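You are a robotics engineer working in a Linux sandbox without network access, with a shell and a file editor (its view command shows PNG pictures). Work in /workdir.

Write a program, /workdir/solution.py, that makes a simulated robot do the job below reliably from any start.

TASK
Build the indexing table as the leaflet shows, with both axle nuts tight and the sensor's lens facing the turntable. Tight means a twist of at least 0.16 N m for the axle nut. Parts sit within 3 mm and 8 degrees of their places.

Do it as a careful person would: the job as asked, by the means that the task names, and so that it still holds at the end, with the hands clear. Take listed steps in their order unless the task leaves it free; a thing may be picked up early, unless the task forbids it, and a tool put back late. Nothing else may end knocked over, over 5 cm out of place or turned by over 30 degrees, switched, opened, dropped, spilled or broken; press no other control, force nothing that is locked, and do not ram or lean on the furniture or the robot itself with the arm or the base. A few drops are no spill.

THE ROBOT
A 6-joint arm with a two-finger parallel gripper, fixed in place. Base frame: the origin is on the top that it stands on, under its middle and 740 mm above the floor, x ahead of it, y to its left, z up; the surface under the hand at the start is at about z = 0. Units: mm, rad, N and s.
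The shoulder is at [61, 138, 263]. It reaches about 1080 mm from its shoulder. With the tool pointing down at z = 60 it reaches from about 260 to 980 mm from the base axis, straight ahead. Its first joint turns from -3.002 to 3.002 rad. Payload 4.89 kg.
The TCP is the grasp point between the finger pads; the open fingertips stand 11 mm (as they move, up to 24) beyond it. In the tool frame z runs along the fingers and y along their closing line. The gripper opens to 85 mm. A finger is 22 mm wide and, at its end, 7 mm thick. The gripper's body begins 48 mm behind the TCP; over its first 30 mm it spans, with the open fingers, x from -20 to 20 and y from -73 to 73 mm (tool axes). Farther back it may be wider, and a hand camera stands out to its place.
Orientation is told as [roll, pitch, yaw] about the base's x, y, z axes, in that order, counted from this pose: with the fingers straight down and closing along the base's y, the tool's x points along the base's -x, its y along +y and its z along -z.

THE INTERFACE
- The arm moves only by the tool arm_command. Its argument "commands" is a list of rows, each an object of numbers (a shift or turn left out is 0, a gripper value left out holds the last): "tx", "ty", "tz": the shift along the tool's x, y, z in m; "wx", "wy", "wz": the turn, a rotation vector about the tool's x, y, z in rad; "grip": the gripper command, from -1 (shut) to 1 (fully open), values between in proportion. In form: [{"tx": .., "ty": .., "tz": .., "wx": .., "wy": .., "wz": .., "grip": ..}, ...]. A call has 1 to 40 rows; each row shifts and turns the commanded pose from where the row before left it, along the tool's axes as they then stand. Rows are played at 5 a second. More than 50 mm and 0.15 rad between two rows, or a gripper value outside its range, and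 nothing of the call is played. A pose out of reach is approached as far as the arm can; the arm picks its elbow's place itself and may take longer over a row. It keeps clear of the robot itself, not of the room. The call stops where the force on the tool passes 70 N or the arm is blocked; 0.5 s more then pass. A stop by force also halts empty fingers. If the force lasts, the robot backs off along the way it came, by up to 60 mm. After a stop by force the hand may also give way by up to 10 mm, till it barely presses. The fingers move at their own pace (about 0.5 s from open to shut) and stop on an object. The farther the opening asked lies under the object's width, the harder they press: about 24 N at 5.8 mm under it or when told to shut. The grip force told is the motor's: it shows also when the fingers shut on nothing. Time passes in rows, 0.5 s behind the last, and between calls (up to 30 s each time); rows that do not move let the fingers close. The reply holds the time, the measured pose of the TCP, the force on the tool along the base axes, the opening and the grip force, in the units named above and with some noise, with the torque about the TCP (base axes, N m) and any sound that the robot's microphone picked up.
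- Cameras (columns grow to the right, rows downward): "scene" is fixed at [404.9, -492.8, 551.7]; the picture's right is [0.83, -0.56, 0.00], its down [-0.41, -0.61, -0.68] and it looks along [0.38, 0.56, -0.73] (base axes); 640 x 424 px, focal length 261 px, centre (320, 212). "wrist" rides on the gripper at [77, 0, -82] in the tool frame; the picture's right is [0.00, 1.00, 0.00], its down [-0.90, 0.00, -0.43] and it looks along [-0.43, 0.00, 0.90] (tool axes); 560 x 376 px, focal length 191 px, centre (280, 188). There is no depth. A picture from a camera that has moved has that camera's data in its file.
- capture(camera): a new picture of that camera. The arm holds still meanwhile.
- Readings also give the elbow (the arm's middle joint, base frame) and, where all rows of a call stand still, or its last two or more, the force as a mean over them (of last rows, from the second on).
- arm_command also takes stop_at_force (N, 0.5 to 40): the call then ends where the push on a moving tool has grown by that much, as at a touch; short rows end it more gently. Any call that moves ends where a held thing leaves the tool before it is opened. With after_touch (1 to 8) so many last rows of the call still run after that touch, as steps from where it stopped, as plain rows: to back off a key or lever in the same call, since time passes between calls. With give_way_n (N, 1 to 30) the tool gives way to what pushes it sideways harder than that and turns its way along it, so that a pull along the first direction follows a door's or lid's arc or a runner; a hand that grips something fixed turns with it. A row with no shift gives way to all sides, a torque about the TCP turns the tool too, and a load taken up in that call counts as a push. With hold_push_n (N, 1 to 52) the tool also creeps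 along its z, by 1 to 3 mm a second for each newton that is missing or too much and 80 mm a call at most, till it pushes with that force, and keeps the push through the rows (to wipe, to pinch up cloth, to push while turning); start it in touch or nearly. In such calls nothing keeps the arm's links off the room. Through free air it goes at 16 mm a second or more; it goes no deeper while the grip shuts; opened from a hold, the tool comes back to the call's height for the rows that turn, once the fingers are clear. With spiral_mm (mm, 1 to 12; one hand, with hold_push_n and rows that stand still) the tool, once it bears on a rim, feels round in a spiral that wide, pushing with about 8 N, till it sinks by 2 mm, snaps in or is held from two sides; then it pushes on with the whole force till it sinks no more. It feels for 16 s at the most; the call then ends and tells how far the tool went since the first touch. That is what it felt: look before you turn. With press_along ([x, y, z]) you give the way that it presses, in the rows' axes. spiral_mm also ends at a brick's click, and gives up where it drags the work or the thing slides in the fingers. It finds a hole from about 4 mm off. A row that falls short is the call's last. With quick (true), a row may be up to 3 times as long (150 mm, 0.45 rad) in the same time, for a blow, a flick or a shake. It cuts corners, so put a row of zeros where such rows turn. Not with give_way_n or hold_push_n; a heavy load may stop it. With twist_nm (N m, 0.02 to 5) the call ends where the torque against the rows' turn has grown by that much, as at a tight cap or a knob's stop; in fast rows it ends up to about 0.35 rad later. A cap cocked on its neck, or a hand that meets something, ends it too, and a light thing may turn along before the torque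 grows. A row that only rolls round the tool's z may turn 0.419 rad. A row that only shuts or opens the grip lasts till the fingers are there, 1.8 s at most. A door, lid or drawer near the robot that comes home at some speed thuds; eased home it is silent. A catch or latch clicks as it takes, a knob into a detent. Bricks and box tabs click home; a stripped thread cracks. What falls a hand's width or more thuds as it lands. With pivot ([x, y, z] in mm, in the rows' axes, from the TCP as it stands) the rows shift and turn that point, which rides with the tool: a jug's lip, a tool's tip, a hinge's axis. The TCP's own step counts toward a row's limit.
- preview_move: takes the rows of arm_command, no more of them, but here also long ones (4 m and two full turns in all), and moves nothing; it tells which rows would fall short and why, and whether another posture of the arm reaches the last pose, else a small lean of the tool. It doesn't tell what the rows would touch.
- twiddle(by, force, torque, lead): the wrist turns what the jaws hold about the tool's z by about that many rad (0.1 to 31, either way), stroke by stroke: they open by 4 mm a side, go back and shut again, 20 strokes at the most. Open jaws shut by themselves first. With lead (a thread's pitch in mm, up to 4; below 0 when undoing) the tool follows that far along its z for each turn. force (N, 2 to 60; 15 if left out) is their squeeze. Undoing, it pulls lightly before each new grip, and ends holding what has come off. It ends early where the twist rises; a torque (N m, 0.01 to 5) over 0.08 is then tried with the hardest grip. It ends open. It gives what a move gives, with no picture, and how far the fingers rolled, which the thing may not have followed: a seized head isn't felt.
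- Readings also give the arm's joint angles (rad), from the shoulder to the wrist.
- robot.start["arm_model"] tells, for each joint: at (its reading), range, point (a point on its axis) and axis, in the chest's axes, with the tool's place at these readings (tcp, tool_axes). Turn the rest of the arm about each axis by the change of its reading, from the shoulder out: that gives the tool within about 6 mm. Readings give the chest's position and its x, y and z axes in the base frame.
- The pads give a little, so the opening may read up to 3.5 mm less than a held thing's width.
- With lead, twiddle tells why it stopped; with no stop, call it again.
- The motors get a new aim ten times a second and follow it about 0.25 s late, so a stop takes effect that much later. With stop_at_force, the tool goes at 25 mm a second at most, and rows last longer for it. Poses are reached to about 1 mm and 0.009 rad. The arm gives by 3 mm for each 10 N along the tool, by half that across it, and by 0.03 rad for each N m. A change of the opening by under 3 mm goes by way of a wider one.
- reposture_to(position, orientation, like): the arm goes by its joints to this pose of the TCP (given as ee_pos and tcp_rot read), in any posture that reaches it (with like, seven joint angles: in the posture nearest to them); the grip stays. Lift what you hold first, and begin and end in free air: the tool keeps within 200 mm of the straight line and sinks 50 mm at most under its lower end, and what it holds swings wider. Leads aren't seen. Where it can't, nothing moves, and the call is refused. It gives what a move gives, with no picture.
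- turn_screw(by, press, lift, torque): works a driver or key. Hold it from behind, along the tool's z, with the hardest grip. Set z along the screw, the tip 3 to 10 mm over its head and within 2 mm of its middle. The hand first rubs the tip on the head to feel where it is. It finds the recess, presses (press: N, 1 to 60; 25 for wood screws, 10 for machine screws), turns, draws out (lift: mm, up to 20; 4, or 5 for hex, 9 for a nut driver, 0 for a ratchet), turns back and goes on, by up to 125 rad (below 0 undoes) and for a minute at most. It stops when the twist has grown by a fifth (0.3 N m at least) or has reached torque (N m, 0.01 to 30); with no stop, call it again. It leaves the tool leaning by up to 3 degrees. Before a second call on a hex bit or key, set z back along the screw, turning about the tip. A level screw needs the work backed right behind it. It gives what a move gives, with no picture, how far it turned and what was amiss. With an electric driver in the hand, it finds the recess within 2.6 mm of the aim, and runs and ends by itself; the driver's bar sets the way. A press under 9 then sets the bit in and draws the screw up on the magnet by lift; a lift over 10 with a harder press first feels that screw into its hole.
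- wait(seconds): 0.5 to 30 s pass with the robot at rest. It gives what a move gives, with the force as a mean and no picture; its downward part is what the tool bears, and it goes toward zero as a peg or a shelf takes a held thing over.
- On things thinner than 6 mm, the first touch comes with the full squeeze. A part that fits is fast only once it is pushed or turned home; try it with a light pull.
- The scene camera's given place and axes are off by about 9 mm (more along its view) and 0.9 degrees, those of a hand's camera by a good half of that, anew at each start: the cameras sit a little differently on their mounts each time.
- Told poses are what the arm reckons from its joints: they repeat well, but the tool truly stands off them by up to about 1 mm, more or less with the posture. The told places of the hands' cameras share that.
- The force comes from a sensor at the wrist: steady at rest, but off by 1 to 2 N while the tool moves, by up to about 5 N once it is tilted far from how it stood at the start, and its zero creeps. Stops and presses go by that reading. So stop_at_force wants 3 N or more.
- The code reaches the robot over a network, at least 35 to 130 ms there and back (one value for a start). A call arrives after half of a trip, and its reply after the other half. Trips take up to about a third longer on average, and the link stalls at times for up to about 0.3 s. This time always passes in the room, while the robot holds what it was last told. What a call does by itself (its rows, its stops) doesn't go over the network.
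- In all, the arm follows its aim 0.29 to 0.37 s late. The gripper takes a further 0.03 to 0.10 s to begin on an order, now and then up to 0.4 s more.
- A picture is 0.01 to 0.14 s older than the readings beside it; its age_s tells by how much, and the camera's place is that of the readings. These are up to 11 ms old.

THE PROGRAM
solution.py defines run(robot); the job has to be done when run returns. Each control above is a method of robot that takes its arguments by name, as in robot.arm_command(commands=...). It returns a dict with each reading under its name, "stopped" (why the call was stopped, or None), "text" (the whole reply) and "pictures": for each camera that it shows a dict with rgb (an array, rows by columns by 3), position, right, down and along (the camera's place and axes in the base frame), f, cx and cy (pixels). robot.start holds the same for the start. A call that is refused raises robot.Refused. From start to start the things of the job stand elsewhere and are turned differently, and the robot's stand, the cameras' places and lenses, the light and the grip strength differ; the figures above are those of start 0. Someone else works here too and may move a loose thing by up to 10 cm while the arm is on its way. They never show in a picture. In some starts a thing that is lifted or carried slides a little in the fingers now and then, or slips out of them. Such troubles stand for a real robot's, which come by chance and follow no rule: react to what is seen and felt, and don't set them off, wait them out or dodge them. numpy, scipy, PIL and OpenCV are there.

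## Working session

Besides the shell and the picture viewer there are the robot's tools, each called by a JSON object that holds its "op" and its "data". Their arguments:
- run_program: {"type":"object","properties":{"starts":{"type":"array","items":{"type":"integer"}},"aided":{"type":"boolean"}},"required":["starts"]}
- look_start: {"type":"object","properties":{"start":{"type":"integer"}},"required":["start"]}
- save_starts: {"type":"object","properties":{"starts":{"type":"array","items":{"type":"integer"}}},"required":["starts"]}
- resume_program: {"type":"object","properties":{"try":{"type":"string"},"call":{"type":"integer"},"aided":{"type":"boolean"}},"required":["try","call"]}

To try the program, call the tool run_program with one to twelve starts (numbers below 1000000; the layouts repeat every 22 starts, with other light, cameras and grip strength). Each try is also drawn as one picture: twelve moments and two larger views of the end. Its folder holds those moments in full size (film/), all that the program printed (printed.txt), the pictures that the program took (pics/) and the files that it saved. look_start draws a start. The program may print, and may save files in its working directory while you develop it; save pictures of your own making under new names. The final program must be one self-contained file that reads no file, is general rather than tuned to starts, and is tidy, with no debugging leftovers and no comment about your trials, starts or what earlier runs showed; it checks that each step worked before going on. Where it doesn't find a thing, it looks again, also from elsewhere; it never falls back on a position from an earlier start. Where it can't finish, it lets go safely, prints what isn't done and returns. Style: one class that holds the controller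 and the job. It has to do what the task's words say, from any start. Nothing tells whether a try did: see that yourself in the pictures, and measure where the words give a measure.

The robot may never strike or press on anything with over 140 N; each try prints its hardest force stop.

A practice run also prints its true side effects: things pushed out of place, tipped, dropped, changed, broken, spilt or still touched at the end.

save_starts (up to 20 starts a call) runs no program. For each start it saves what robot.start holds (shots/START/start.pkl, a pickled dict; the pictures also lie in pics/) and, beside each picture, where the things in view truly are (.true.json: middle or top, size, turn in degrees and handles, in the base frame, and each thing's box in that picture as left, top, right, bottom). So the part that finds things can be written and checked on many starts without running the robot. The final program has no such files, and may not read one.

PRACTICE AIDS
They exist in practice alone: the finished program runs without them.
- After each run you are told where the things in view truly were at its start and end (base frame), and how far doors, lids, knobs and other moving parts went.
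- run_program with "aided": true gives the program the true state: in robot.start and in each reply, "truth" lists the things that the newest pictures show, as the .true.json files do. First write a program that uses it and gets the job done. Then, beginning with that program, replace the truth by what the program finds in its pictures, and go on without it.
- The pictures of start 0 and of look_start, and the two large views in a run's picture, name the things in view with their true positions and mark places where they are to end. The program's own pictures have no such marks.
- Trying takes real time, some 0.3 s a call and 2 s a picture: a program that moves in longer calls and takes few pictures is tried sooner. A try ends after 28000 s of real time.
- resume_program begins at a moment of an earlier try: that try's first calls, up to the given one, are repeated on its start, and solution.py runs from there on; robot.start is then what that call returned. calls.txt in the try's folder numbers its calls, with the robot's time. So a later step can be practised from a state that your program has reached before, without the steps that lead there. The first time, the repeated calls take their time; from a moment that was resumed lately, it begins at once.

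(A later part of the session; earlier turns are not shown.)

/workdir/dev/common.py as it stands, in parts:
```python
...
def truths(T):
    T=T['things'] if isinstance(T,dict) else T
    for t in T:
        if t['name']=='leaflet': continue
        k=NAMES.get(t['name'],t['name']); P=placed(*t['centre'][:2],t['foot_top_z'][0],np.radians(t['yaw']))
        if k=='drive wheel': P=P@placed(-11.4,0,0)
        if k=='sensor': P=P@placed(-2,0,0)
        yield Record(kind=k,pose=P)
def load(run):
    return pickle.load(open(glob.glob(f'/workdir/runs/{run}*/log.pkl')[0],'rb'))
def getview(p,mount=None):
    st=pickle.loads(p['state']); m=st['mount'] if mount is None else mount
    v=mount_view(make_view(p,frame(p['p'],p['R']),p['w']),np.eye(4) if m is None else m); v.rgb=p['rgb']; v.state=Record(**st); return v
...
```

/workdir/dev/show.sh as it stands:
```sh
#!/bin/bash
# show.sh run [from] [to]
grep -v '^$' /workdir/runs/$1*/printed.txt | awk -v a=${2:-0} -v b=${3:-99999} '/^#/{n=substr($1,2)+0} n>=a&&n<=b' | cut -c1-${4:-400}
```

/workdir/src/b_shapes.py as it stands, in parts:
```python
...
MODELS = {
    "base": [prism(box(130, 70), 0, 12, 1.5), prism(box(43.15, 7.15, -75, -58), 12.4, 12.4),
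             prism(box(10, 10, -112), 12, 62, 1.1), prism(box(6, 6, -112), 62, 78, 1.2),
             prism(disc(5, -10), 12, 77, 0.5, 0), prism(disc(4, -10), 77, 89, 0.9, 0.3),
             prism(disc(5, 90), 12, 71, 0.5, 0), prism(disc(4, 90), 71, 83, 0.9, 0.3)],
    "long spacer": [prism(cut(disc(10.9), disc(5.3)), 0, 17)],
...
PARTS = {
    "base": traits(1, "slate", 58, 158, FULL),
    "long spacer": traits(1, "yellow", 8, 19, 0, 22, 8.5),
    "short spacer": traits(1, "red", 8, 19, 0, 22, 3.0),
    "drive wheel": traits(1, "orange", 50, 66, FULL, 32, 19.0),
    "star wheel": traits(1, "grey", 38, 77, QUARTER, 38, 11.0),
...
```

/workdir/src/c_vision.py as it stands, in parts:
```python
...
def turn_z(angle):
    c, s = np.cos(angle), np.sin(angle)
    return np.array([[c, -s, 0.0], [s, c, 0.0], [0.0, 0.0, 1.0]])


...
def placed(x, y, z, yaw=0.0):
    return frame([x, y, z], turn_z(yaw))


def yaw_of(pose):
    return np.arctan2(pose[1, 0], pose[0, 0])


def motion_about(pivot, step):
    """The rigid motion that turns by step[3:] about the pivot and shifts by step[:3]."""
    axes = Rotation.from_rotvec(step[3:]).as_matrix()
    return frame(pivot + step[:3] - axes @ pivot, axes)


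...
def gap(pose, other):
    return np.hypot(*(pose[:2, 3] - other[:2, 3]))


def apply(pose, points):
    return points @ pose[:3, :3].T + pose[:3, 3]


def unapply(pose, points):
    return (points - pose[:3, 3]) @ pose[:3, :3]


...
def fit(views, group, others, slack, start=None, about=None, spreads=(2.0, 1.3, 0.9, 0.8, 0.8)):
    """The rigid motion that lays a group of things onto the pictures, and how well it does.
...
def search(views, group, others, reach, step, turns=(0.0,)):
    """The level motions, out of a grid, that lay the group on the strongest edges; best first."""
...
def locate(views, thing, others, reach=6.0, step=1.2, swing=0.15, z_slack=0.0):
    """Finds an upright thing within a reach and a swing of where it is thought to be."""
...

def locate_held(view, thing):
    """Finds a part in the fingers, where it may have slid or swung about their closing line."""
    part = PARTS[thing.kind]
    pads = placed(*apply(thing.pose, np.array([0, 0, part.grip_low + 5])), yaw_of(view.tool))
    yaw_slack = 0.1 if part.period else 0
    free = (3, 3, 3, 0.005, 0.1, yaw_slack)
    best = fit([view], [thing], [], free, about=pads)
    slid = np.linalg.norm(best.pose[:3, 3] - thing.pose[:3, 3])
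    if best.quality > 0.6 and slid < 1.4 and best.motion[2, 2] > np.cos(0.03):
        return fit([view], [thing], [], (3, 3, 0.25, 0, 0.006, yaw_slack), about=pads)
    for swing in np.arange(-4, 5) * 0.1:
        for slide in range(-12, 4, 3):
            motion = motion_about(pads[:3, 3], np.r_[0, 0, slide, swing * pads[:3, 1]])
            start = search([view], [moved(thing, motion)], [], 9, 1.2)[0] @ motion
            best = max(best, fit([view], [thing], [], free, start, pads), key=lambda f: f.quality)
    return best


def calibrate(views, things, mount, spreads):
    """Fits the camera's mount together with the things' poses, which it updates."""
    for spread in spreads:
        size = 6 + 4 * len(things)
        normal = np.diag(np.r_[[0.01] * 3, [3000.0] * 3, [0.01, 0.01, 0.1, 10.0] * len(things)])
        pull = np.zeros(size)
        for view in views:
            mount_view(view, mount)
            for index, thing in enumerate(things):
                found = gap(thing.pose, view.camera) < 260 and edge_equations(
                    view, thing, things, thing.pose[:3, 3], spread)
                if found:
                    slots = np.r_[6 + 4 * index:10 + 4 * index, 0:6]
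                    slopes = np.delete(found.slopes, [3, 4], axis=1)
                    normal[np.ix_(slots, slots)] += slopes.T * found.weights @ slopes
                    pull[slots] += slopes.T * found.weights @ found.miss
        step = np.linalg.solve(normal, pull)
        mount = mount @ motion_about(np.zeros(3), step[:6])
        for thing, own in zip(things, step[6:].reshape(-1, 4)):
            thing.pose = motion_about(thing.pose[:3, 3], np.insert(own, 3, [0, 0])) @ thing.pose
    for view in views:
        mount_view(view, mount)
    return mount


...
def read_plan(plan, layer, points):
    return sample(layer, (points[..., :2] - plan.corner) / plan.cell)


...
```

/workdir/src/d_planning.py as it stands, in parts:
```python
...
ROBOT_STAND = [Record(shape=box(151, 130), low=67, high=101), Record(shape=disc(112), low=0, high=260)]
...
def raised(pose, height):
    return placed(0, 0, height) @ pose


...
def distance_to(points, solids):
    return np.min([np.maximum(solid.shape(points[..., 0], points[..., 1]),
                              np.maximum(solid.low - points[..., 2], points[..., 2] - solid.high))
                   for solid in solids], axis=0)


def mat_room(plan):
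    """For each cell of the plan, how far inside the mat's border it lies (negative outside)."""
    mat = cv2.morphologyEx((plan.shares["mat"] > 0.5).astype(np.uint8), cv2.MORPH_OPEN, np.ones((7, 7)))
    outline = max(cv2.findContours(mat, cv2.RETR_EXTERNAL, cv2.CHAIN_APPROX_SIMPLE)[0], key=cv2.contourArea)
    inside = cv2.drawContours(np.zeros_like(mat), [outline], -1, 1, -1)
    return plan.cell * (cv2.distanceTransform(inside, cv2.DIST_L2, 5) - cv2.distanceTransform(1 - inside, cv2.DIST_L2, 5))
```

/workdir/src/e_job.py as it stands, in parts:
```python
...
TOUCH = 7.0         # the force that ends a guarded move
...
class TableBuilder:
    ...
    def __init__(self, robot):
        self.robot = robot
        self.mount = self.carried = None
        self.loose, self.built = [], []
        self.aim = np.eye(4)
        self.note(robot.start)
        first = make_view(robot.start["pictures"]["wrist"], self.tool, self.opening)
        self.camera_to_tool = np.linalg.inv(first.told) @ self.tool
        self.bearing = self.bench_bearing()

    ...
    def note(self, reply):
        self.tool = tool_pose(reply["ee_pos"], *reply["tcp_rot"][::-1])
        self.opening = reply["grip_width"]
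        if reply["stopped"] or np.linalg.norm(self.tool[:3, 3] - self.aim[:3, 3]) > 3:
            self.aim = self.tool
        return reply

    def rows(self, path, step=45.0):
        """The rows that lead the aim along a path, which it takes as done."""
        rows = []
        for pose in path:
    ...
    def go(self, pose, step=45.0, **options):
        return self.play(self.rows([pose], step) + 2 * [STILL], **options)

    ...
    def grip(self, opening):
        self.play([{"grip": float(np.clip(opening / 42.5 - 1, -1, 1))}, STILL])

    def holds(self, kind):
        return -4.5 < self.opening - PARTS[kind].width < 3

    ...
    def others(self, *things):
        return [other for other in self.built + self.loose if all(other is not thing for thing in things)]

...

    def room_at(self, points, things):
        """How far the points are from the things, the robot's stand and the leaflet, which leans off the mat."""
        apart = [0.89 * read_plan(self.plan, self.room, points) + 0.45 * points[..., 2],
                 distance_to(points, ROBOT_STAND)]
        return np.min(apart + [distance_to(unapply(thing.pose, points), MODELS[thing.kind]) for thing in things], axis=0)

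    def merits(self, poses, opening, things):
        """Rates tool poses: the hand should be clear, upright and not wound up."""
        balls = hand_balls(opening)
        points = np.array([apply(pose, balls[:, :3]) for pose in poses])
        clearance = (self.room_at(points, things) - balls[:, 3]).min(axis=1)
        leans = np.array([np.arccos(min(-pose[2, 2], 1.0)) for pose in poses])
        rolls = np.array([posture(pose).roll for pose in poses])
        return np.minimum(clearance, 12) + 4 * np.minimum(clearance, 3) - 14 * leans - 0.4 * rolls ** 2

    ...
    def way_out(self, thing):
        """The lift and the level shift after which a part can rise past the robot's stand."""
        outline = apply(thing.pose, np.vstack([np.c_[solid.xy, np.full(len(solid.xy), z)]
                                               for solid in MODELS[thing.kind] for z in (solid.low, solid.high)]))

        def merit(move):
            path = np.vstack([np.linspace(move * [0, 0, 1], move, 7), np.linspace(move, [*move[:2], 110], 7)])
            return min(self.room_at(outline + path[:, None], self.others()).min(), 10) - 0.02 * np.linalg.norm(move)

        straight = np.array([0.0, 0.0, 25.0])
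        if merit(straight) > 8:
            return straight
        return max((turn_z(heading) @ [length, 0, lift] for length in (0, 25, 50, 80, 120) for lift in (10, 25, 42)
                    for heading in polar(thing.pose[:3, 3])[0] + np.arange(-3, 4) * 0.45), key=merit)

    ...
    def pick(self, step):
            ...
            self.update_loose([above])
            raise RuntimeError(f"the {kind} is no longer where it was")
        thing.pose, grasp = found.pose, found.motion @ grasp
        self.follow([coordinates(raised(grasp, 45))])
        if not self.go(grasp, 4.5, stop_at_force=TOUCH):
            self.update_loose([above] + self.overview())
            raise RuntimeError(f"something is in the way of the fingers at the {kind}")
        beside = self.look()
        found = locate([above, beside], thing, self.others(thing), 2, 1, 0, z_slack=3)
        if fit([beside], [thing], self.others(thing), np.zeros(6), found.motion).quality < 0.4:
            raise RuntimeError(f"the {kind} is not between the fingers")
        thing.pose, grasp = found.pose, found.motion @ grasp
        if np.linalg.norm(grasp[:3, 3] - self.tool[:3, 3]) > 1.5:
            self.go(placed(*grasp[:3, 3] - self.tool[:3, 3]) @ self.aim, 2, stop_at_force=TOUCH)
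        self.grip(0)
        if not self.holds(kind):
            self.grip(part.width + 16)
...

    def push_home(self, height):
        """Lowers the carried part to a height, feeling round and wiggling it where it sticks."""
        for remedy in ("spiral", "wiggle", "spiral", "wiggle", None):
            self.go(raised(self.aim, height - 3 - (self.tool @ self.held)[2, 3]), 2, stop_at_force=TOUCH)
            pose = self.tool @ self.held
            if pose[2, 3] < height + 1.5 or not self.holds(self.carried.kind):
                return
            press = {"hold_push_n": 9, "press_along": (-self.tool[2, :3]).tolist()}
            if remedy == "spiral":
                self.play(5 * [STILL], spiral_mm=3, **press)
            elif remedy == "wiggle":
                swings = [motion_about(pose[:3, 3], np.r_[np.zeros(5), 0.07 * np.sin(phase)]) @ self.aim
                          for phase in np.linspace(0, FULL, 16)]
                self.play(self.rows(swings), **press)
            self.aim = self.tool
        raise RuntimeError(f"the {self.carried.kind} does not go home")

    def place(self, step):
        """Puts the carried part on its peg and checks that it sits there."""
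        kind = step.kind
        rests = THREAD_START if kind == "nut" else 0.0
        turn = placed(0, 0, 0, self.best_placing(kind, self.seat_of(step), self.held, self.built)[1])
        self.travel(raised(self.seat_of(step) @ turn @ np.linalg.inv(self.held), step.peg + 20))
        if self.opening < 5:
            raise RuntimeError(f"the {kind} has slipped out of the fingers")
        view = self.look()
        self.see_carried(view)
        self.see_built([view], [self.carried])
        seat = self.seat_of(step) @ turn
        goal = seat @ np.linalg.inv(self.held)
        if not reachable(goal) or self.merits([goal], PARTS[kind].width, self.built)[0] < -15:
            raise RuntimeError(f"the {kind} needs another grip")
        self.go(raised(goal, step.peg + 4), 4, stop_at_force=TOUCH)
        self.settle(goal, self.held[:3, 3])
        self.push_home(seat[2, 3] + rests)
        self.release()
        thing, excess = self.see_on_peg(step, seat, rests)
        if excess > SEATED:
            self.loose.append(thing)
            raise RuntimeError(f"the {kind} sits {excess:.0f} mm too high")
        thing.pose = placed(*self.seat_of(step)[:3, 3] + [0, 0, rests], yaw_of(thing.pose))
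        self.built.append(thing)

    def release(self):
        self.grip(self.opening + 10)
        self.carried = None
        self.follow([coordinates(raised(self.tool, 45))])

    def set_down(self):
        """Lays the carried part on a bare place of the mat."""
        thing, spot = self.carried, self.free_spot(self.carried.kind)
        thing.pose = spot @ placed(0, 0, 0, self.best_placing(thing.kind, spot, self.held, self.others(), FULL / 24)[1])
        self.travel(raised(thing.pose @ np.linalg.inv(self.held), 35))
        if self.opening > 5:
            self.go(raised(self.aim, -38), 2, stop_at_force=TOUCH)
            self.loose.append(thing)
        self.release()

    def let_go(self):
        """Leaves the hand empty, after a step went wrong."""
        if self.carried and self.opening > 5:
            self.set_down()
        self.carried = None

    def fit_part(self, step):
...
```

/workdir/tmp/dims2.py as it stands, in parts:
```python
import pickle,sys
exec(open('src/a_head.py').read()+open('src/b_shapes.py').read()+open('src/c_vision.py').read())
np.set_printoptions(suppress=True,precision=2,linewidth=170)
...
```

View /workdir/tmp/m.png

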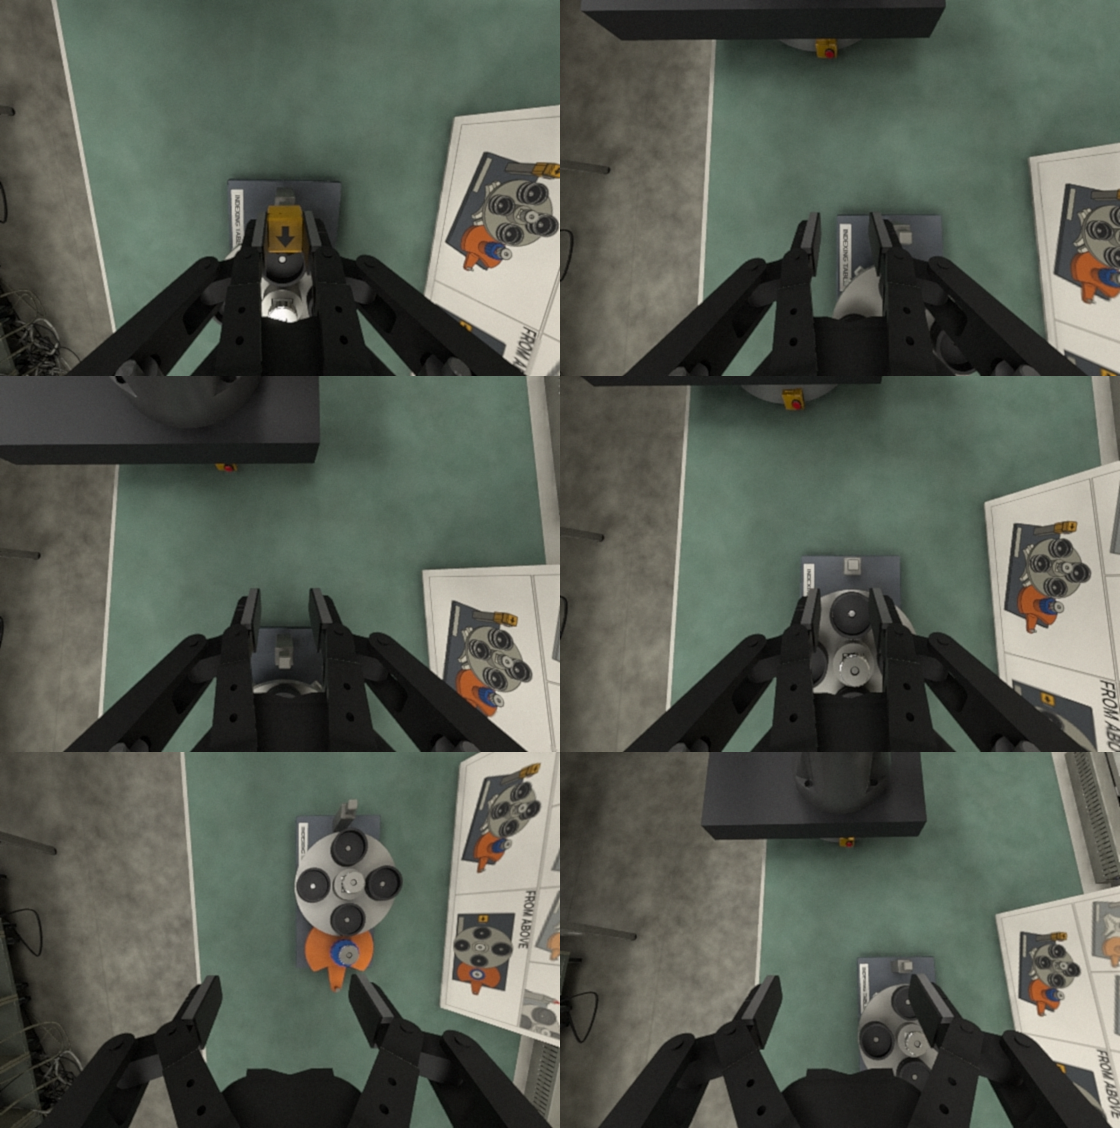

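```bash
cd /workdir; for d in runs/013* runs/014*; do grep -h 'see_carried' $d/printed.txt | python3 -c "
import sys,re
for l in sys.stdin:
    m=re.search(r'see_carried (.*) q(\S+) n.* t(\S+)\] d\[(.*?)\] dy(\S+) .*\] (\S+)$',l)
    d=[float(x) for x in m[4].split()]
    if max(map(abs,d))>0.9 or float(m[3])>1 or float(m[6])>1 or float(m[2])<.6 or abs(float(m[5]))>1.5: print('$d'[5:],l[20:].strip())
"; done; grep -c spiral_mm runs/01[34]*/printed.txt | tr '\n' ' '; dev/show.sh 014_start8 68 80 200 | grep 'DETECT\|FIT pick';  dev/show.sh 014_start9 54 66 200 | grep 'DETECT\|FIT pick'
```

```text
013_start1 nut q0.90 n42 [103.86 569.45 102.04 y-0.0 t0.0] d[ 0.31  0.41 -0.01] dy-0.0 TRUE [104.00 570.00 103.00 y112.0 t0.0] 2
013_start1 nest q0.55 n94 [105.10 519.08 87.42 y118.7 t0.4] d[ 0.44  0.4  -0.06] dy0.0 TRUE [105.00 519.00 89.00 y46.0 t0.0] 0
013_start1 nest q0.63 n95 [105.10 519.04 84.46 y119.3 t0.7] d[ 0.35  0.46 -2.86] dy0.0 TRUE [105.00 518.00 87.00 y48.0 t0.0] 0
013_start1 nest q0.68 n93 [104.26 518.72 85.23 y119.2 t1.8] d[ 0.33 -0.59 -2.12] dy0.0 TRUE [104.00 519.00 87.00 y48.0 t0.0] 0
013_start1 nest q0.57 n94 [105.82 518.79 87.87 y118.7 t0.4] d[ 0.37  0.13 -0.05] dy0.0 TRUE [106.00 519.00 89.00 y48.0 t0.0] 0
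013_start2 nut q0.89 n41 [203.22 467.58 112.00 y-15.0 t2.2] d[-2.69 -2.42  4.1 ] dy-0.0 TRUE [205.00 470.00 109.00 y-35.0 t0.0] 0
013_start2 nut q0.84 n42 [206.39 570.87 102.27 y-0.0 t0.1] d[-0.11  0.93  0.02] dy0.0 TRUE [206.00 570.00 104.00 y157.0 t0.0] 2
013_start2 sensor q0.71 n41 [205.27 367.92 96.57 y89.1 t0.1] d[-0.38  0.96  0.02] dy-0.8 TRUE [205.00 365.00 100.00 y90.0 t0.0] 0
013_start3 nut q0.85 n43 [192.70 483.13 107.87 y-119.3 t12.2] d[ 0.49  1.99 -1.11] dy0.0 TRUE [191.00 480.00 109.00 y-20.0 t0.0] 0
013_start3 nest q0.58 n95 [191.63 529.10 87.46 y16.5 t1.5] d[-0.54 -0.51 -0.19] dy-0.0 TRUE [192.00 528.00 90.00 y174.0 t0.0] 0
013_start3 nest q0.54 n95 [191.80 430.24 86.82 y44.1 t0.8] d[-0.2   0.38 -1.16] dy-0.0 TRUE [191.00 429.00 89.00 y-144.0 t0.0] 0
013_start3 nest q0.53 n96 [142.64 480.48 87.74 y-30.9 t0.6] d[ 0.41  0.68 -1.07] dy-0.0 TRUE [141.00 480.00 90.00 y-19.0 t0.0] 0
013_start4 short spacer q0.65 n42 [224.61 590.30 96.74 y27.0 t2.4] d[ 2.7   3.9  -4.98] dy-0.0 TRUE [222.00 587.00 103.00 y-141.0 t0.0] 0
013_start4 nest q0.52 n93 [213.07 436.82 88.45 y26.4 t0.1] d[ 0.46  0.05 -0.  ] dy-0.0 TRUE [213.00 437.00 90.00 y-72.0 t0.0] 0
013_start4 nest q0.53 n90 [167.45 489.59 88.67 y11.4 t0.3] d[ 0.42 -0.37 -0.06] dy0.0 TRUE [167.00 490.00 90.00 y-130.0 t0.0] 0
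014_start11 sensor q0.90 n41 [173.12 370.17 97.63 y92.4 t2.9] d[ 0.08 -1.19  0.88] dy1.6 TRUE [173.07 373.00 97.00 y92.0 t0.0] 0
014_start12 nest q0.56 n82 [468.76 146.09 90.33 y-29.4 t1.3] d[-1.23  1.08  1.51] dy0.0 TRUE [469.00 145.00 91.00 y1.0 t0.0] 0
014_start12 nest q0.80 n86 [421.54 93.67 87.89 y72.4 t9.7] d[ 1.67 -0.98  0.97] dy-0.3 TRUE [420.00 95.00 89.00 y-33.0 t0.0] 0
014_start12 sensor q0.93 n41 [379.58 94.47 88.05 y1.4 t14.5] d[11.44  0.31 -7.25] dy1.3 TRUE [367.00 93.93 98.00 y2.0 t0.0] 0
014_start5 nest q0.67 n85 [155.65 529.89 88.51 y-52.0 t0.3] d[1.14 0.06 0.07] dy-0.0 TRUE [155.00 530.00 90.00 y-134.0 t0.0] 0
014_start5 nest q0.58 n84 [98.42 487.31 88.01 y22.4 t0.6] d[ 0.31 -0.25 -0.04] dy-0.0 TRUE [98.00 488.00 89.00 y-148.0 t0.0] 0
014_start5 nest q0.58 n81 [53.56 543.44 88.49 y-22.5 t1.8] d[-1.39 -0.44  1.1 ] dy-0.0 TRUE [54.00 544.00 89.00 y-71.0 t0.0] 0
014_start6 turntable q0.91 n134 [88.87 472.23 108.92 y-0.9 t10.2] d[0.72 1.33 0.47] dy-0.7 TRUE [89.00 471.00 93.00 y90.0 t0.0] 10
014_start6 nut q0.88 n41 [89.19 569.74 102.49 y-15.5 t0.2] d[ 0.02 -0.01  0.01] dy-0.0 TRUE [90.00 570.00 104.00 y-10.0 t0.0] 2
014_start7 star wheel q0.84 n102 [470.36 93.27 108.68 y-0.2 t0.2] d[-0.95 -0.07  0.  ] dy0.1 TRUE [471.00 94.00 109.00 y0.0 t0.0] 0
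014_start7 nest q0.59 n83 [469.33 143.95 89.51 y-29.3 t0.2] d[-0.4  -0.15 -0.12] dy0.0 TRUE [469.00 145.00 92.00 y34.0 t0.0] 0
014_start8 short spacer q0.74 n42 [206.26 571.46 99.05 y-0.1 t0.7] d[ 1.62  1.74 -2.81] dy-0.0 TRUE [205.00 570.00 104.00 y102.0 t0.0] 0
014_start8 nest q0.59 n80 [155.30 468.72 88.15 y-75.4 t0.2] d[ 0.55 -0.27 -0.05] dy-0.0 TRUE [156.00 469.00 89.00 y69.0 t0.0] 0
014_start9 drive wheel q0.92 n95 [192.77 569.71 95.88 y89.9 t2.0] d[-0.65  0.93 -6.92] dy0.7 TRUE [193.00 568.60 94.00 y90.0 t0.0] 2
014_start9 hand wheel q0.87 n59 [192.18 566.48 97.10 y-1.1 t0.5] d[-0.67 -0.26 -5.81] dy-0.1 TRUE [192.00 566.00 98.00 y-1.0 t0.0] 0
014_start9 turntable q0.80 n132 [190.03 468.24 101.05 y-3.4 t0.4] d[-0.55 -0.09 -6.53] dy-2.4 TRUE [190.00 468.00 102.00 y86.0 t0.0] 0
014_start9 sensor q0.91 n41 [188.26 368.22 91.11 y89.2 t2.0] d[-0.56  1.02 -6.86] dy-0.2 TRUE [188.93 366.00 93.00 y88.0 t0.0] 2
runs/013_start1/printed.txt:11 runs/013_start2/printed.txt:2 runs/013_start3/printed.txt:3 runs/013_start4/printed.txt:2 runs/014_start10/printed.txt:0 runs/014_start11/printed.txt:0 runs/014_start12/printed.txt:3 runs/014_start5/printed.txt:2 runs/014_start6/printed.txt:1 runs/014_start7/printed.txt:2 runs/014_start8/printed.txt:1 runs/014_start9/printed.txt:2     DETECT [('drive wheel', '[122.47 734.43 -0.91 y-23.8 t0.0]')]
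    FIT pick drive wheel q0.83 n123 [122.41 734.44 -0.91 y-23.8 t0.0] d[-0.06  0.01  0.  ] dy0.1 TRUE [122.59 734.64 0.00 y-24.0 t0.0] 0
    FIT pick drive wheel q0.87 n212 [122.42 734.33 -0.75 y-23.8 t0.0] d[ 0.01 -0.11  0.16] dy-0.1 TRUE [122.59 734.64 0.00 y-24.0 t0.0] 0
    FIT pick drive wheel q0.87 n89 [122.42 734.33 -0.75 y-23.8 t0.0] d[ 0.01 -0.11  0.16] dy-0.1 TRUE [122.59 734.64 0.00 y-24.0 t0.0] 0
    DETECT [('short spacer', '[295.12 466.12 -1.18 y-0.0 t0.0]')]
    FIT pick short spacer q0.92 n53 [295.25 466.28 -1.18 y-0.0 t0.0] d[ 0.13  0.16 -0.  ] dy0.0 TRUE [296.00 466.00 0.00 y-73.0 t0.0] 0
    FIT pick short spacer q0.91 n107 [294.68 466.40 -2.91 y-0.0 t0.0] d[-0.57  0.12 -1.73] dy0.0 TRUE [296.00 466.00 0.00 y-73.0 t0.0] 0
    FIT pick short spacer q0.85 n54 [294.68 466.40 -2.91 y-0.0 t0.0] d[-0.57  0.12 -1.73] dy0.0 TRUE [296.00 466.00 0.00 y-73.0 t0.0] 0
```

```bash
cd /workdir; cat > dev/heldeval.py <<'E'
exec(open('/workdir/dev/common.py').read())
cases=[]
for d in sorted(glob.glob('/workdir/runs/01[34]*')):
    run=os.path.basename(d); L=pickle.load(open(d+'/log.pkl','rb'))
    for i,p in enumerate(L):
        if p['name'].startswith('look<place') and 'pick' in L[i-1]['name'] and 'pick' in L[i-2]['name']:
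            cases.append((run,i,L[i-2],L[i-1],p))
R={}
for run,i,a,b,p in cases:
    va,vb,v=getview(a),getview(b),getview(p); kind=v.state.carried.kind
    T=list(truths(p['truth'])); guess=v.tool@v.state.held
    tr=min((t for t in T if t.kind==kind),key=lambda t:gap(t.pose,guess))
    tb=[t for t in T if t.kind=='base'][0]; base=v.state.built[0]
    if abs(tr.pose[2,3]-guess[2,3]+base.pose[2,3])>4: continue
    t0=Record(kind=kind,pose=vb.tool@v.state.held); t0.pose=placed(*t0.pose[:2,3],base.pose[2,3],yaw_of(t0.pose))
    fb=fit([v],v.state.built,[Record(kind=kind,pose=guess)],(9,9,.1,0,0,.01))
    off=fb.pose[:3,3]-tb.pose[:3,3]
    ax=turn_z(yaw_of(v.tool))
    ys=.1 if PARTS[kind].period else 0
    for name,views,zs in (('2v z3',[va,vb],3),('2v z.3',[va,vb],.3),('2v z0',[va,vb],0),('above z0',[va],0)):
        f=locate(views,t0,[],2,1,0,z_slack=zs)
        held=np.linalg.inv(vb.tool)@f.pose; held[1,3]=0
        t=Record(kind=kind,pose=v.tool@held)
        R.setdefault(name+' blind',[]).append((run,kind,(t.pose[:3,3]-tr.pose[:3,3]-off)@ax))
        g=fit([v],[t],[],(3,3,0,0,0,ys))
        R.setdefault(name+' xyfit',[]).append((run,kind,(g.pose[:3,3]-tr.pose[:3,3]-off)@ax))
for k,r in R.items():
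    e=np.array([x[2] for x in r]); print(k,len(e),'mean',e.mean(0),'sd',e.std(0),'max',abs(e).max(0))
pickle.dump(R,open('/workdir/tmp/R.pkl','wb'))
for k in ('2v z3 xyfit','2v z0 xyfit','2v z0 blind','above z0 blind'):
  print(k)
  for j in (0,1):
    print('  ',' | '.join(f"{g[-12:]} {np.array([x[2] for x in R[k] if x[j]==g]).mean(0)[:2].round(1)}" for g in sorted({x[j] for x in R[k]})))
E
time python dev/heldeval.py
```

```text
2v z3 blind 152 mean [-0.23  0.05 -0.21] sd [0.78 0.52 1.03] max [3.32 1.31 4.19]
2v z3 xyfit 152 mean [-0.16  0.11 -0.21] sd [0.84 0.46 1.03] max [3.74 1.43 4.19]
2v z.3 blind 152 mean [-0.06  0.05  0.03] sd [0.72 0.52 0.88] max [3.22 1.31 4.31]
2v z.3 xyfit 152 mean [0.04 0.11 0.03] sd [0.72 0.45 0.88] max [3.18 1.43 4.31]
2v z0 blind 152 mean [-0.03  0.05  0.06] sd [0.73 0.52 0.89] max [3.3  1.31 4.4 ]
2v z0 xyfit 152 mean [0.08 0.11 0.06] sd [0.73 0.45 0.89] max [3.3  1.43 4.4 ]
above z0 blind 152 mean [-0.12  0.05  0.06] sd [0.76 0.52 0.89] max [3.45 1.31 4.4 ]
above z0 xyfit 152 mean [0.05 0.11 0.06] sd [0.77 0.46 0.89] max [3.3  1.43 4.39]
2v z3 xyfit
   013_start1 [-0.7  0.2] | 013_start2 [-0.2 -0.1] | 013_start3 [0.1 0. ] | 013_start4 [-0.4  0.4] | 014_start10 [0.3 0.3] | 014_start11 [-0.1 -0.3] | 014_start12 [-0.3 -0.1] | 014_start5 [-0.2  0.2] | 014_start6 [0.2 0.3] | 014_start7 [-0.2  0.2] | 014_start8 [-0.6  0.1] | 014_start9 [0.2 0.2]
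   drive wheel [0.3 0.2] | hand wheel [ 0.3 -0.1] | long spacer [-0.1  0.1] | nest [-0.   0.1] | nut [-0.1  0.1] | sensor [-1.5  0. ] | short spacer [-0.6  0.3] | star wheel [-0.5  0.1] | turntable [0.2 0. ]
2v z0 xyfit
   013_start1 [-0.4  0.2] | 013_start2 [-0.  -0.1] | 013_start3 [0.4 0. ] | 013_start4 [-0.1  0.4] | 014_start10 [0.5 0.3] | 014_start11 [-0.2 -0.3] | 014_start12 [ 0.  -0.1] | 014_start5 [0.2 0.2] | 014_start6 [0.4 0.2] | 014_start7 [0.  0.2] | 014_start8 [-0.2  0.1] | 014_start9 [0.5 0.2]
   drive wheel [0.2 0.2] | hand wheel [ 0.3 -0.1] | long spacer [0.4 0.1] | nest [0.2 0.1] | nut [0.1 0.1] | sensor [-0.6  0. ] | short spacer [0.1 0.3] | star wheel [-0.7  0.1] | turntable [0.2 0. ]
2v z0 blind
   013_start1 [-0.8  0. ] | 013_start2 [-0. -0.] | 013_start3 [0.3 0. ] | 013_start4 [-0.2  0.2] | 014_start10 [0.6 0.4] | 014_start11 [-0.3 -0.5] | 014_start12 [-0.2 -0.2] | 014_start5 [ 0.1 -0.1] | 014_start6 [0.2 0.5] | 014_start7 [-0.2 -0.1] | 014_start8 [-0.3  0. ] | 014_start9 [0.5 0.4]
   drive wheel [0.1 0.2] | hand wheel [ 0.  -0.1] | long spacer [ 0.2 -0. ] | nest [-0.1  0.1] | nut [0.2 0. ] | sensor [-0.3 -0.1] | short spacer [-0.   0.3] | star wheel [-0.6  0.1] | turntable [ 0.2 -0.2]
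above z0 blind
   013_start1 [-1.  0.] | 013_start2 [-0.1 -0. ] | 013_start3 [0.2 0. ] | 013_start4 [-0.2  0.2] | 014_start10 [0.5 0.4] | 014_start11 [-0.2 -0.5] | 014_start12 [-0.3 -0.2] | 014_start5 [-0.  -0.1] | 014_start6 [0.1 0.5] | 014_start7 [-0.2 -0.1] | 014_start8 [-0.4  0. ] | 014_start9 [0.4 0.4]
   drive wheel [0.1 0.2] | hand wheel [ 0.  -0.1] | long spacer [ 0.2 -0. ] | nest [-0.2  0.1] | nut [0.1 0. ] | sensor [-0.6 -0.1] | short spacer [-0.1  0.3] | star wheel [-0.7  0.1] | turntable [ 0.2 -0.2]
real	0m28.839s
user	0m27.046s
sys	0m1.258s
```

```bash
cd /workdir; for d in runs/013_start[234] runs/014*; do grep -v '^$' $d/printed.txt | awk -v d=$d '/see_carried/{c=$0} /spiral_mm/{print substr(d,6), $1, substr(c,20,110); getline; sub(/.*first touch/,""); print "      ",substr($0,1,70)}'; done
```

```text
013_start2 #86  drive wheel q0.85 n86 [205.13 570.66 101.72 y90.0 t0.4] d[-0.52 -0.23  0.23] dy-0.1 TRUE [205.00 570.60 102.0
       : [-0.5, -0.7, 0.1] | stopped in row 5: it sank and bears again, or is
013_start2 #156  nut q0.89 n41 [203.22 467.58 112.00 y-15.0 t2.2] d[-2.69 -2.42  4.1 ] dy-0.0 TRUE [205.00 470.00 109.00 y-35.
       : [-2.7, -3.0, -4.6] | stopped in row 5: it sank and bears again, or i
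013_start3 #102  hand wheel q0.91 n58 [189.72 579.76 103.08 y0.9 t0.3] d[-0.66 -0.07  0.  ] dy0.1 TRUE [190.00 580.00 104.00 y
       : [-0.2, -0.5, -11.4] | stopped in row 5: it sank and bears again, or 
013_start3 #124  turntable q0.76 n126 [193.06 480.40 107.43 y0.7 t0.3] d[-0.61 -0.17  0.04] dy-0.3 TRUE [193.00 480.00 108.00 
       : [-0.3, -1.2, -17.7] | stopped in row 5: it sank and bears again, or 
013_start3 #147  nut q0.85 n43 [192.70 483.13 107.87 y-119.3 t12.2] d[ 0.49  1.99 -1.11] dy0.0 TRUE [191.00 480.00 109.00 y-20
       : [-0.4, 0.4, -5.2] | stopped in row 5: it sank and bears again, or is
013_start4 #51  short spacer q0.65 n42 [224.61 590.30 96.74 y27.0 t2.4] d[ 2.7   3.9  -4.98] dy-0.0 TRUE [222.00 587.00 103.0
       : [1.9, 2.8, -71.2] | stopped in row 5: it sank and bears again, or is
013_start4 #288  sensor q0.91 n39 [211.16 384.93 96.41 y86.4 t0.1] d[-0.49 -0.35  0.02] dy-1.2 TRUE [211.90 386.00 99.00 y87.0
       : [-0.7, -1.1, 0.2] | stopped in row 5: it sank and bears again, or is
014_start12 #288  nest q0.80 n86 [421.54 93.67 87.89 y72.4 t9.7] d[ 1.67 -0.98  0.97] dy-0.3 TRUE [420.00 95.00 89.00 y-33.0 t0
       : [-1.4, -1.5, -5.0] | stopped in row 5: it sank and bears again, or i
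014_start12 #306  sensor q0.93 n41 [379.58 94.47 88.05 y1.4 t14.5] d[11.44  0.31 -7.25] dy1.3 TRUE [367.00 93.93 98.00 y2.0 t0.
       : [-2.7, -1.6, -0.1]
014_start12 #310  sensor q0.93 n41 [379.58 94.47 88.05 y1.4 t14.5] d[11.44  0.31 -7.25] dy1.3 TRUE [367.00 93.93 98.00 y2.0 t0.
       : [-5.9, 0.7, -9.8] | stopped in row 5: it sank and bears again, or is
014_start5 #103  star wheel q0.62 n90 [105.84 537.10 108.85 y84.4 t0.1] d[ 0.13 -0.08  0.13] dy0.2 TRUE [105.00 537.00 110.00 
       : [-0.3, 0.1, -0.3] | stopped in row 5: it sank and bears again, or is
014_start5 #142  turntable q0.85 n145 [106.61 537.70 108.54 y-5.9 t0.3] d[ 0.17 -0.56  0.37] dy-0.3 TRUE [106.00 538.00 109.00
       : [-1.6, -1.0, 0.1] | stopped in row 5: it sank and bears again, or is
014_start6 #89  star wheel q0.72 n99 [88.79 470.21 108.44 y89.6 t0.2] d[ 0.23 -0.24  0.12] dy0.1 TRUE [89.00 470.00 109.00 y1
       : [0.2, -0.5, -46.0] | stopped in row 5: it sank and bears again, or i
014_start7 #94  star wheel q0.84 n102 [470.36 93.27 108.68 y-0.2 t0.2] d[-0.95 -0.07  0.  ] dy0.1 TRUE [471.00 94.00 109.00 y
       : [0.2, 0.2, -7.8] | stopped in row 5: it sank and bears again, or is 
014_start7 #194  nut q0.89 n41 [569.87 95.08 100.75 y0.0 t0.1] d[-0.36 -0.27 -0.  ] dy0.0 TRUE [570.00 96.00 102.00 y-12.0 t0.
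       : [0.0, 0.1, -0.1] | stopped in row 5: it sank and bears again, or is 
014_start8 #51  short spacer q0.74 n42 [206.26 571.46 99.05 y-0.1 t0.7] d[ 1.62  1.74 -2.81] dy-0.0 TRUE [205.00 570.00 104.0
           TEXT mean force: [3.89, 3.37, 3.24] | moment: [0.08, -0.09, -0.01]
014_start9 #104  drive wheel q0.92 n95 [192.77 569.71 95.88 y89.9 t2.0] d[-0.65  0.93 -6.92] dy0.7 TRUE [193.00 568.60 94.00 y
       : [-0.7, -0.6, -0.1] | stopped in row 5: it sank and bears again, or i
014_start9 #216  nut q0.89 n42 [193.17 566.79 102.52 y13.6 t0.4] d[-0.83 -0.75 -0.02] dy-0.0 TRUE [193.00 567.00 103.00 y89.0 
       : [0.1, -0.1, -0.3] | stopped in row 5: it sank and bears again, or is
```

```bash
cd /workdir; dev/show.sh 014_start6 112 130 220 | grep -v 'FIT see_built'; python - <<'E'
import pickle,numpy as np
R=pickle.load(open('/workdir/tmp/R.pkl','rb'))
for a,b in zip(R['2v z0 xyfit'],R['2v z0 blind']):
    if abs(a[2][0])>1.3 or abs(a[2][2])>1.8: print(a[0],a[1],a[2].round(1),b[2].round(1))
E
```

```text
#112 t211 follow<travel<pick n15  p[7.4, 206.3, 124.0] r[-0.002, 0.48, 1.218] F[1.9, 0.3, -0.5] M-0.14 w52.5 g0.0 
#113 t212 grip<pick<fit_part n2  p[7.4, 206.4, 123.9] r[-0.002, 0.48, 1.218] F[1.8, 0.1, -0.3] M-0.15 w58.4 g0.1 
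#114 PIC 30 look<pick<fit_part
    FIT pick turntable q0.90 n159 [7.80 197.38 -0.95 y2.8 t0.0] d[ 0.25 -0.17 -0.  ] dy0.3 TRUE [8.00 198.00 0.00 y92.0 t0.0] 0
#115 t214 follow<pick<fit_part n4  p[9.8, 201.1, 77.5] r[-0.002, 0.48, 1.227] F[1.9, -0.5, -0.1] M-0.16 w58.4 g0.0 
#116 t217 go<pick<fit_part n13 {'stop_at_force': 7.0} p[10.1, 201.3, 32.4] r[-0.002, 0.478, 1.226] F[1.6, -0.6, -0.1] M-0.16 w58.4 g0.1 
#117 PIC 31 look<pick<fit_part
    FIT pick turntable q0.90 n305 [7.72 197.28 -1.18 y2.9 t0.0] d[-0.07 -0.1  -0.23] dy0.1 TRUE [8.00 198.00 0.00 y92.0 t0.0] 0
    FIT pick turntable q0.90 n146 [7.72 197.28 -1.18 y2.9 t0.0] d[-0.07 -0.1  -0.23] dy0.1 TRUE [8.00 198.00 0.00 y92.0 t0.0] 0
#118 t219 grip<pick<fit_part n2  p[10.1, 201.3, 32.1] r[-0.002, 0.478, 1.226] F[1.6, 0.2, -0.7] M-0.13 w41.6 g32.1 
#119 t221 go<pick<fit_part n7  p[10.3, 201.0, 74.1] r[-0.002, 0.478, 1.226] F[1.6, -0.1, -4.1] M-0.15 w41.6 g32.5 
#120 t225 follow<travel<place n14  p[90.0, 474.7, 142.1] r[0.0, 0.478, 1.174] F[1.8, -0.5, -3.8] M-0.16 w41.6 g32.8 
#121 PIC 32 look<place<fit_part
    FIT see_carried turntable q0.91 n134 [88.87 472.23 108.92 y-0.9 t10.2] d[0.72 1.33 0.47] dy-0.7 TRUE [89.00 471.00 93.00 y90.0 t0.0] 10
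#122 t228 go<place<fit_part n7 {'stop_at_force': 7.0} p[91.2, 478.7, 124.3] r[-0.007, 0.658, 1.171] F[3.1, -0.2, -3.9] M-0.29 w41.6 g32.6 
#123 t229 go<settle<place n3  p[91.2, 478.7, 124.3] r[-0.007, 0.658, 1.171] F[2.8, -0.2, -3.5] M-0.27 w41.6 g32.3 
#124 t230 go<settle<place n3  p[91.7, 477.9, 124.6] r[-0.007, 0.658, 1.171] F[2.9, -0.3, -3.7] M-0.28 w41.6 g32.2 
#125 t235 go<push_home<place n23 {'stop_at_force': 7.0} p[92.1, 477.6, 87.4] r[-0.007, 0.658, 1.171] F[2.8, -0.4, -3.3] M-0.26 w41.6 g32.6 stopped in row 22: the force on the tool changed by as much as was ask
#126 t237 grip<release<place n2  p[92.0, 477.6, 87.5] r[-0.007, 0.658, 1.171] F[2.6, -0.5, -0.4] M-0.27 w52.1 g0.1 
#127 t238 follow<release<place n4  p[91.9, 477.8, 132.5] r[-0.007, 0.658, 1.171] F[2.8, -0.7, -0.3] M-0.32 w52.1 g0.0 
#128 t240 follow<travel<look_from n5  p[151.8, 477.1, 134.8] r[-0.007, 0.658, 1.171] F[2.3, -0.3, -0.3] M-0.26 w52.1 g0.0 
#129 PIC 33 look<look_from<see_on_peg
    PEG turntable h-0.06 [88.61 470.15 55.06 y0.3 t0.0] TRUE [89.00 471.00 56.00 y90.0 t0.0] 0
#130 t243 follow<travel<pick n10  p[181.7, 701.4, 124.5] r[-0.004, 0.005, 1.178] F[-0.7, 0.1, 0.0] M0.01 w52.1 g0.0 
013_start1 star wheel [-3.3 -0.1 -3.3] [-3.3 -0.2 -3.3]
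013_start1 nest [0.1 0.5 2.4] [-1.4  0.5  2.4]
013_start2 short spacer [0.8 0.1 2.1] [-0.   0.3  2.1]
013_start2 sensor [-2.4  0.4 -2.2] [-0.3  0.5 -2.2]
013_start3 star wheel [-0.3 -0.2 -2.5] [ 0.2  0.2 -2.5]
013_start4 nest [-1.3  0.6 -0.6] [-0.6  0.2 -0.6]
013_start4 sensor [-1.8 -0.5 -2.1] [-0.5 -0.9 -2.1]
014_start10 nut [1.4 0.3 0.5] [1.2 0.1 0.5]
014_start10 nest [ 1.  -0.1  1.9] [ 0.6 -0.2  1.9]
014_start10 sensor [-0.7 -0.  -1.8] [ 0.3  0.1 -1.8]
014_start5 short spacer [-1.4  0.2 -1.6] [-0.8 -0.2 -1.6]
014_start5 star wheel [-1.8  0.3 -4.4] [-1.8  0.1 -4.4]
014_start5 nest [1.3 0.3 0.3] [1.5 0.4 0.3]
014_start6 long spacer [2. 0. 2.] [0.4 0.1 2. ]
014_start6 star wheel [-1.6  0.8 -1.4] [-0.7  1.1 -1.4]
014_start8 star wheel [-1.8 -0.1 -2.8] [-1.6 -0.1 -2.8]
014_start9 nest [1.7 0.8 2.4] [0.9 1.1 2.4]
```

```bash
cd /workdir; python - <<'E'
p='src/c_vision.py'; s=open(p).read()
a=s.index('def locate_held'); b=s.index('def calibrate')
s=s[:a]+'''def locate_held(view, thing):
    """Finds a part in the fingers: it may have slid down, and a wheel may have swung about their closing line."""
    part = PARTS[thing.kind]
    pads = placed(*apply(thing.pose, np.array([0, 0, part.grip_low + 5])), yaw_of(view.tool))
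    wheel = part.outer > 50
    slack = ((1, 1, 3, 0.005, 0.1) if wheel else (0.2, 1, 3, 0, 0.002)) + (0.1 if part.period else 0,)
    starts = [motion_about(pads[:3, 3], np.r_[0, 0, -slide, swing * pads[:3, 1]])
              for slide in np.arange(0, 14, 1.5) for swing in (np.arange(-5, 6) * 0.08 if wheel else [0])]
    return max((fit([view], [thing], [], slack, start, pads) for start in starts),
               key=lambda f: f.quality - 0.01 * np.linalg.norm(f.pose[:3, 3] - thing.pose[:3, 3]))


'''+s[b:]
open(p,'w').write(s)
p='src/e_job.py'; s=open(p).read()
s=s.replace("2, 1, 0, z_slack=3)","2, 1, 0)")
s=s.replace('''            self.aim = self.tool
        return reply
''','''            self.aim = self.tool
        if self.carried and not self.holds(self.carried.kind):
            lost, self.carried = self.carried, None
            raise RuntimeError(f"the {lost.kind} has slipped out of the fingers")
        return reply
''')
s=s.replace('''        if self.opening < 5:
            raise RuntimeError(f"the {kind} has slipped out of the fingers")
''','')
s=s.replace('''        self.grip(self.opening + 10)
        self.carried = None
''','''        self.carried = None
        self.grip(self.opening + 10)
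''')
s=s.replace('''        if self.opening > 5:
            self.go(raised(self.aim, -38), 2, stop_at_force=TOUCH)
            self.loose.append(thing)
''','''        self.go(raised(self.aim, -38), 2, stop_at_force=TOUCH)
        self.loose.append(thing)
''')
s=s.replace('''        if self.carried and self.opening > 5:
            self.set_down()
        self.carried = None
''','''        if self.carried:
            self.set_down()
''')
s=s.replace('''    def room_at(self, points, things):
        """How far the points are from the things, the robot's stand and the leaflet, which leans off the mat."""
        apart = [0.89 * read_plan(self.plan, self.room, points) + 0.45 * points[..., 2],
                 distance_to(points, ROBOT_STAND)]
        return np.min(apart + [distance_to(unapply(thing.pose, points), MODELS[thing.kind]) for thing in things], axis=0)
''','''    def room_at(self, points, things):
        """How far the points are from the things, the robot's stand and the leaflet, which leans off the mat."""
        leaflet = 0.89 * read_plan(self.plan, self.room, points) + 0.45 * points[..., 2]
        return np.minimum(clearance(points, things), leaflet)
''')
s=s.replace('''        clearance = (self.room_at(points, things) - balls[:, 3]).min(axis=1)''','''        room = (self.room_at(points, things) - balls[:, 3]).min(axis=1)''')
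s=s.replace("np.minimum(clearance, 12) + 4 * np.minimum(clearance, 3)","np.minimum(room, 12) + 4 * np.minimum(room, 3)")
s=s.replace('''            return min(self.room_at(outline + path[:, None], self.others()).min(), 10) - 0.02 * np.linalg.norm(move)''','''            room = np.minimum(clearance(outline + path[:, None], self.others()).min(axis=1), 12)
            return (room.min() + room.mean()) / 2 - 0.02 * np.linalg.norm(move)''')
s=s.replace('''        if merit(straight) > 8:
''','''        if distance_to(outline * [1, 1, 0] + [0, 0, 80], ROBOT_STAND).min() > 12:
''')
s=s.replace('''    def push_home(self, height):
        """Lowers the carried part to a height, feeling round and wiggling it where it sticks."""
        for remedy in ("spiral", "wiggle", "spiral", "wiggle", None):
            self.go(raised(self.aim, height - 3 - (self.tool @ self.held)[2, 3]), 2, stop_at_force=TOUCH)
            pose = self.tool @ self.held
            if pose[2, 3] < height + 1.5 or not self.holds(self.carried.kind):
                return
''','''    def push_home(self, seat):
        """Lowers the carried part onto its seat, feeling round and wiggling it where it sticks."""
        for short, remedy in ((1.5, "spiral"), (2, "wiggle"), (3, "spiral"), (3, "wiggle"), (3, None)):
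            self.go(raised(self.aim, (seat - self.tool @ self.held)[2, 3] - 3), 2, stop_at_force=TOUCH)
            pose = self.tool @ self.held
            if gap(pose, seat) > 4.5:
                raise RuntimeError(f"the {self.carried.kind} has missed its peg")
            if pose[2, 3] < seat[2, 3] + short:
                return
''')
s=s.replace("self.push_home(seat[2, 3] + rests)","self.push_home(raised(seat, rests))")
open(p,'w').write(s)
p='src/d_planning.py'; s=open(p).read()
s=s.replace('''def mat_room(''','''def clearance(points, things):
    """How far the points are from the things and from the robot's stand."""
    apart = [distance_to(unapply(thing.pose, points), MODELS[thing.kind]) for thing in things]
    return np.min(apart + [distance_to(points, ROBOT_STAND)], axis=0)


def mat_room(''')
open(p,'w').write(s)
E
cat > dev/heldeval.py <<'E'
exec(open('/workdir/dev/common.py').read())
E=[]
for d in sorted(glob.glob('/workdir/runs/'+sys.argv[1]+'*')):
    run=os.path.basename(d); L=pickle.load(open(d+'/log.pkl','rb'))
    for i,p in enumerate(L):
        if not(p['name'].startswith('look<place') and 'pick' in L[i-1]['name'] and 'pick' in L[i-2]['name']): continue
        va,vb,v=getview(L[i-2]),getview(L[i-1]),getview(p); kind=v.state.carried.kind
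        T=list(truths(p['truth'])); guess=v.tool@v.state.held
        tr=min((t for t in T if t.kind==kind),key=lambda t:gap(t.pose,guess))
        tilt=[t['tilt'] for t in p['truth'] if t['name']!='leaflet'][[t is tr for t in T].index(True)]
        tb=[t for t in T if t.kind=='base'][0]; base=v.state.built[0]
        t0=Record(kind=kind,pose=vb.tool@v.state.held); t0.pose=placed(*t0.pose[:2,3],base.pose[2,3],yaw_of(t0.pose))
        fb=fit([v],v.state.built,[Record(kind=kind,pose=guess)],(9,9,.1,0,0,.01)); off=fb.pose[:3,3]-tb.pose[:3,3]; ax=turn_z(yaw_of(v.tool))
        held=np.linalg.inv(vb.tool)@locate([va,vb],t0,[],2,1,0).pose; held[1,3]=0
        t=Record(kind=kind,pose=v.tool@held); g=locate_held(v,t); e=(g.pose[:3,3]-tr.pose[:3,3]-off)@ax; ti=np.degrees(np.arccos(min(g.pose[2,2],1)))
        if tilt<1: E.append(e)
        if abs(e[:2]).max()>1.2 or abs(e[2])>2 or abs(ti-tilt)>1.2 or g.quality<.55: print(run,kind,f'q{g.quality:.2f}',e.round(1),'moved',((g.pose-t.pose)[:3,3]@ax).round(1),f'tilt {ti:.1f} true',tilt)
print(len(E),np.mean(E,0),np.std(E,0))
E
time python dev/heldeval.py '01[34]'
```

```text
013_start1 short spacer q0.86 [-1.4 -0.3 -1.8] moved [ 0.   0.1 -1. ] tilt 0.0 true 1
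013_start1 star wheel q0.59 [-2.6 -0.1 -2.3] moved [0.7 0.  1. ] tilt 0.2 true 0
013_start1 nut q0.90 [-0.7  0.6 -1. ] moved [-0.  -0.2 -0.3] tilt 0.0 true 2
013_start1 nest q0.65 [-0.6  0.3 27.6] moved [-0.  -0.  -0.6] tilt 0.3 true 0
013_start1 nest q0.64 [-1.4  0.5 -0. ] moved [-0.  -0.  -2.4] tilt 0.2 true 0
013_start1 nest q0.61 [-2.9  0.5 -2.3] moved [ 0.1  0.1 -3.4] tilt 0.2 true 0
013_start2 nut q0.81 [ 0.8 -0.3  0.9] moved [ 0.  -0.   0.6] tilt 0.0 true 2
013_start3 star wheel q0.63 [ 0.6 -0.2 -0.5] moved [ 0.4 -0.4  2. ] tilt 1.8 true 0
013_start3 nut q0.66 [ 1.6 -0.7 -7.6] moved [-0.   0.  -9.1] tilt 0.3 true 0
013_start3 nest q0.51 [-0.8  0.4  0.1] moved [-0.  -0.2 -0.6] tilt 0.1 true 0
013_start4 short spacer q0.49 [-0.1  0.6  0.1] moved [-0.   0.3 -0.2] tilt 0.1 true 0
014_start10 drive wheel q0.85 [0.2 1.4 0.2] moved [0.1 0.1 0. ] tilt 0.3 true 0
014_start10 nut q0.84 [1.5 0.3 1. ] moved [ 0.  -0.2  0.5] tilt 0.3 true 1
014_start10 nut q0.87 [1.2 0.3 0.4] moved [-0.   0.2 -0.2] tilt 0.4 true 0
014_start12 nest q0.52 [ 0.2 -0.4 -0.3] moved [-0.  -0.2 -0.2] tilt 0.4 true 0
014_start5 nest q0.57 [1.5 0.3 0.4] moved [-0.  -0.1  0.1] tilt 0.2 true 0
014_start6 turntable q0.92 [-1.5 -0.4 16.7] moved [-1.8 -0.1  0. ] tilt 10.2 true 10
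014_start6 nut q0.89 [ 0.2 -0.1 -0.6] moved [ 0.  -0.5 -0.2] tilt 0.3 true 2
014_start8 nest q0.48 [ 0.7 -0.2  0.6] moved [-0.   0.1  0.1] tilt 0.1 true 0
014_start9 long spacer q0.68 [-0.2  1.2 -0.3] moved [-0.   0.1 -0.8] tilt 0.2 true 0
014_start9 drive wheel q0.93 [0.1 0.5 3. ] moved [-1.4 -0.2 -6.9] tilt 1.9 true 2
014_start9 sensor q0.85 [ 0.2 -1.   0.2] moved [ 0.  -0.5 -5.6] tilt 0.2 true 2
133 [0.   0.13 0.12] [0.66 0.46 2.54]
real	0m56.795s
user	0m55.727s
sys	0m0.598s
```

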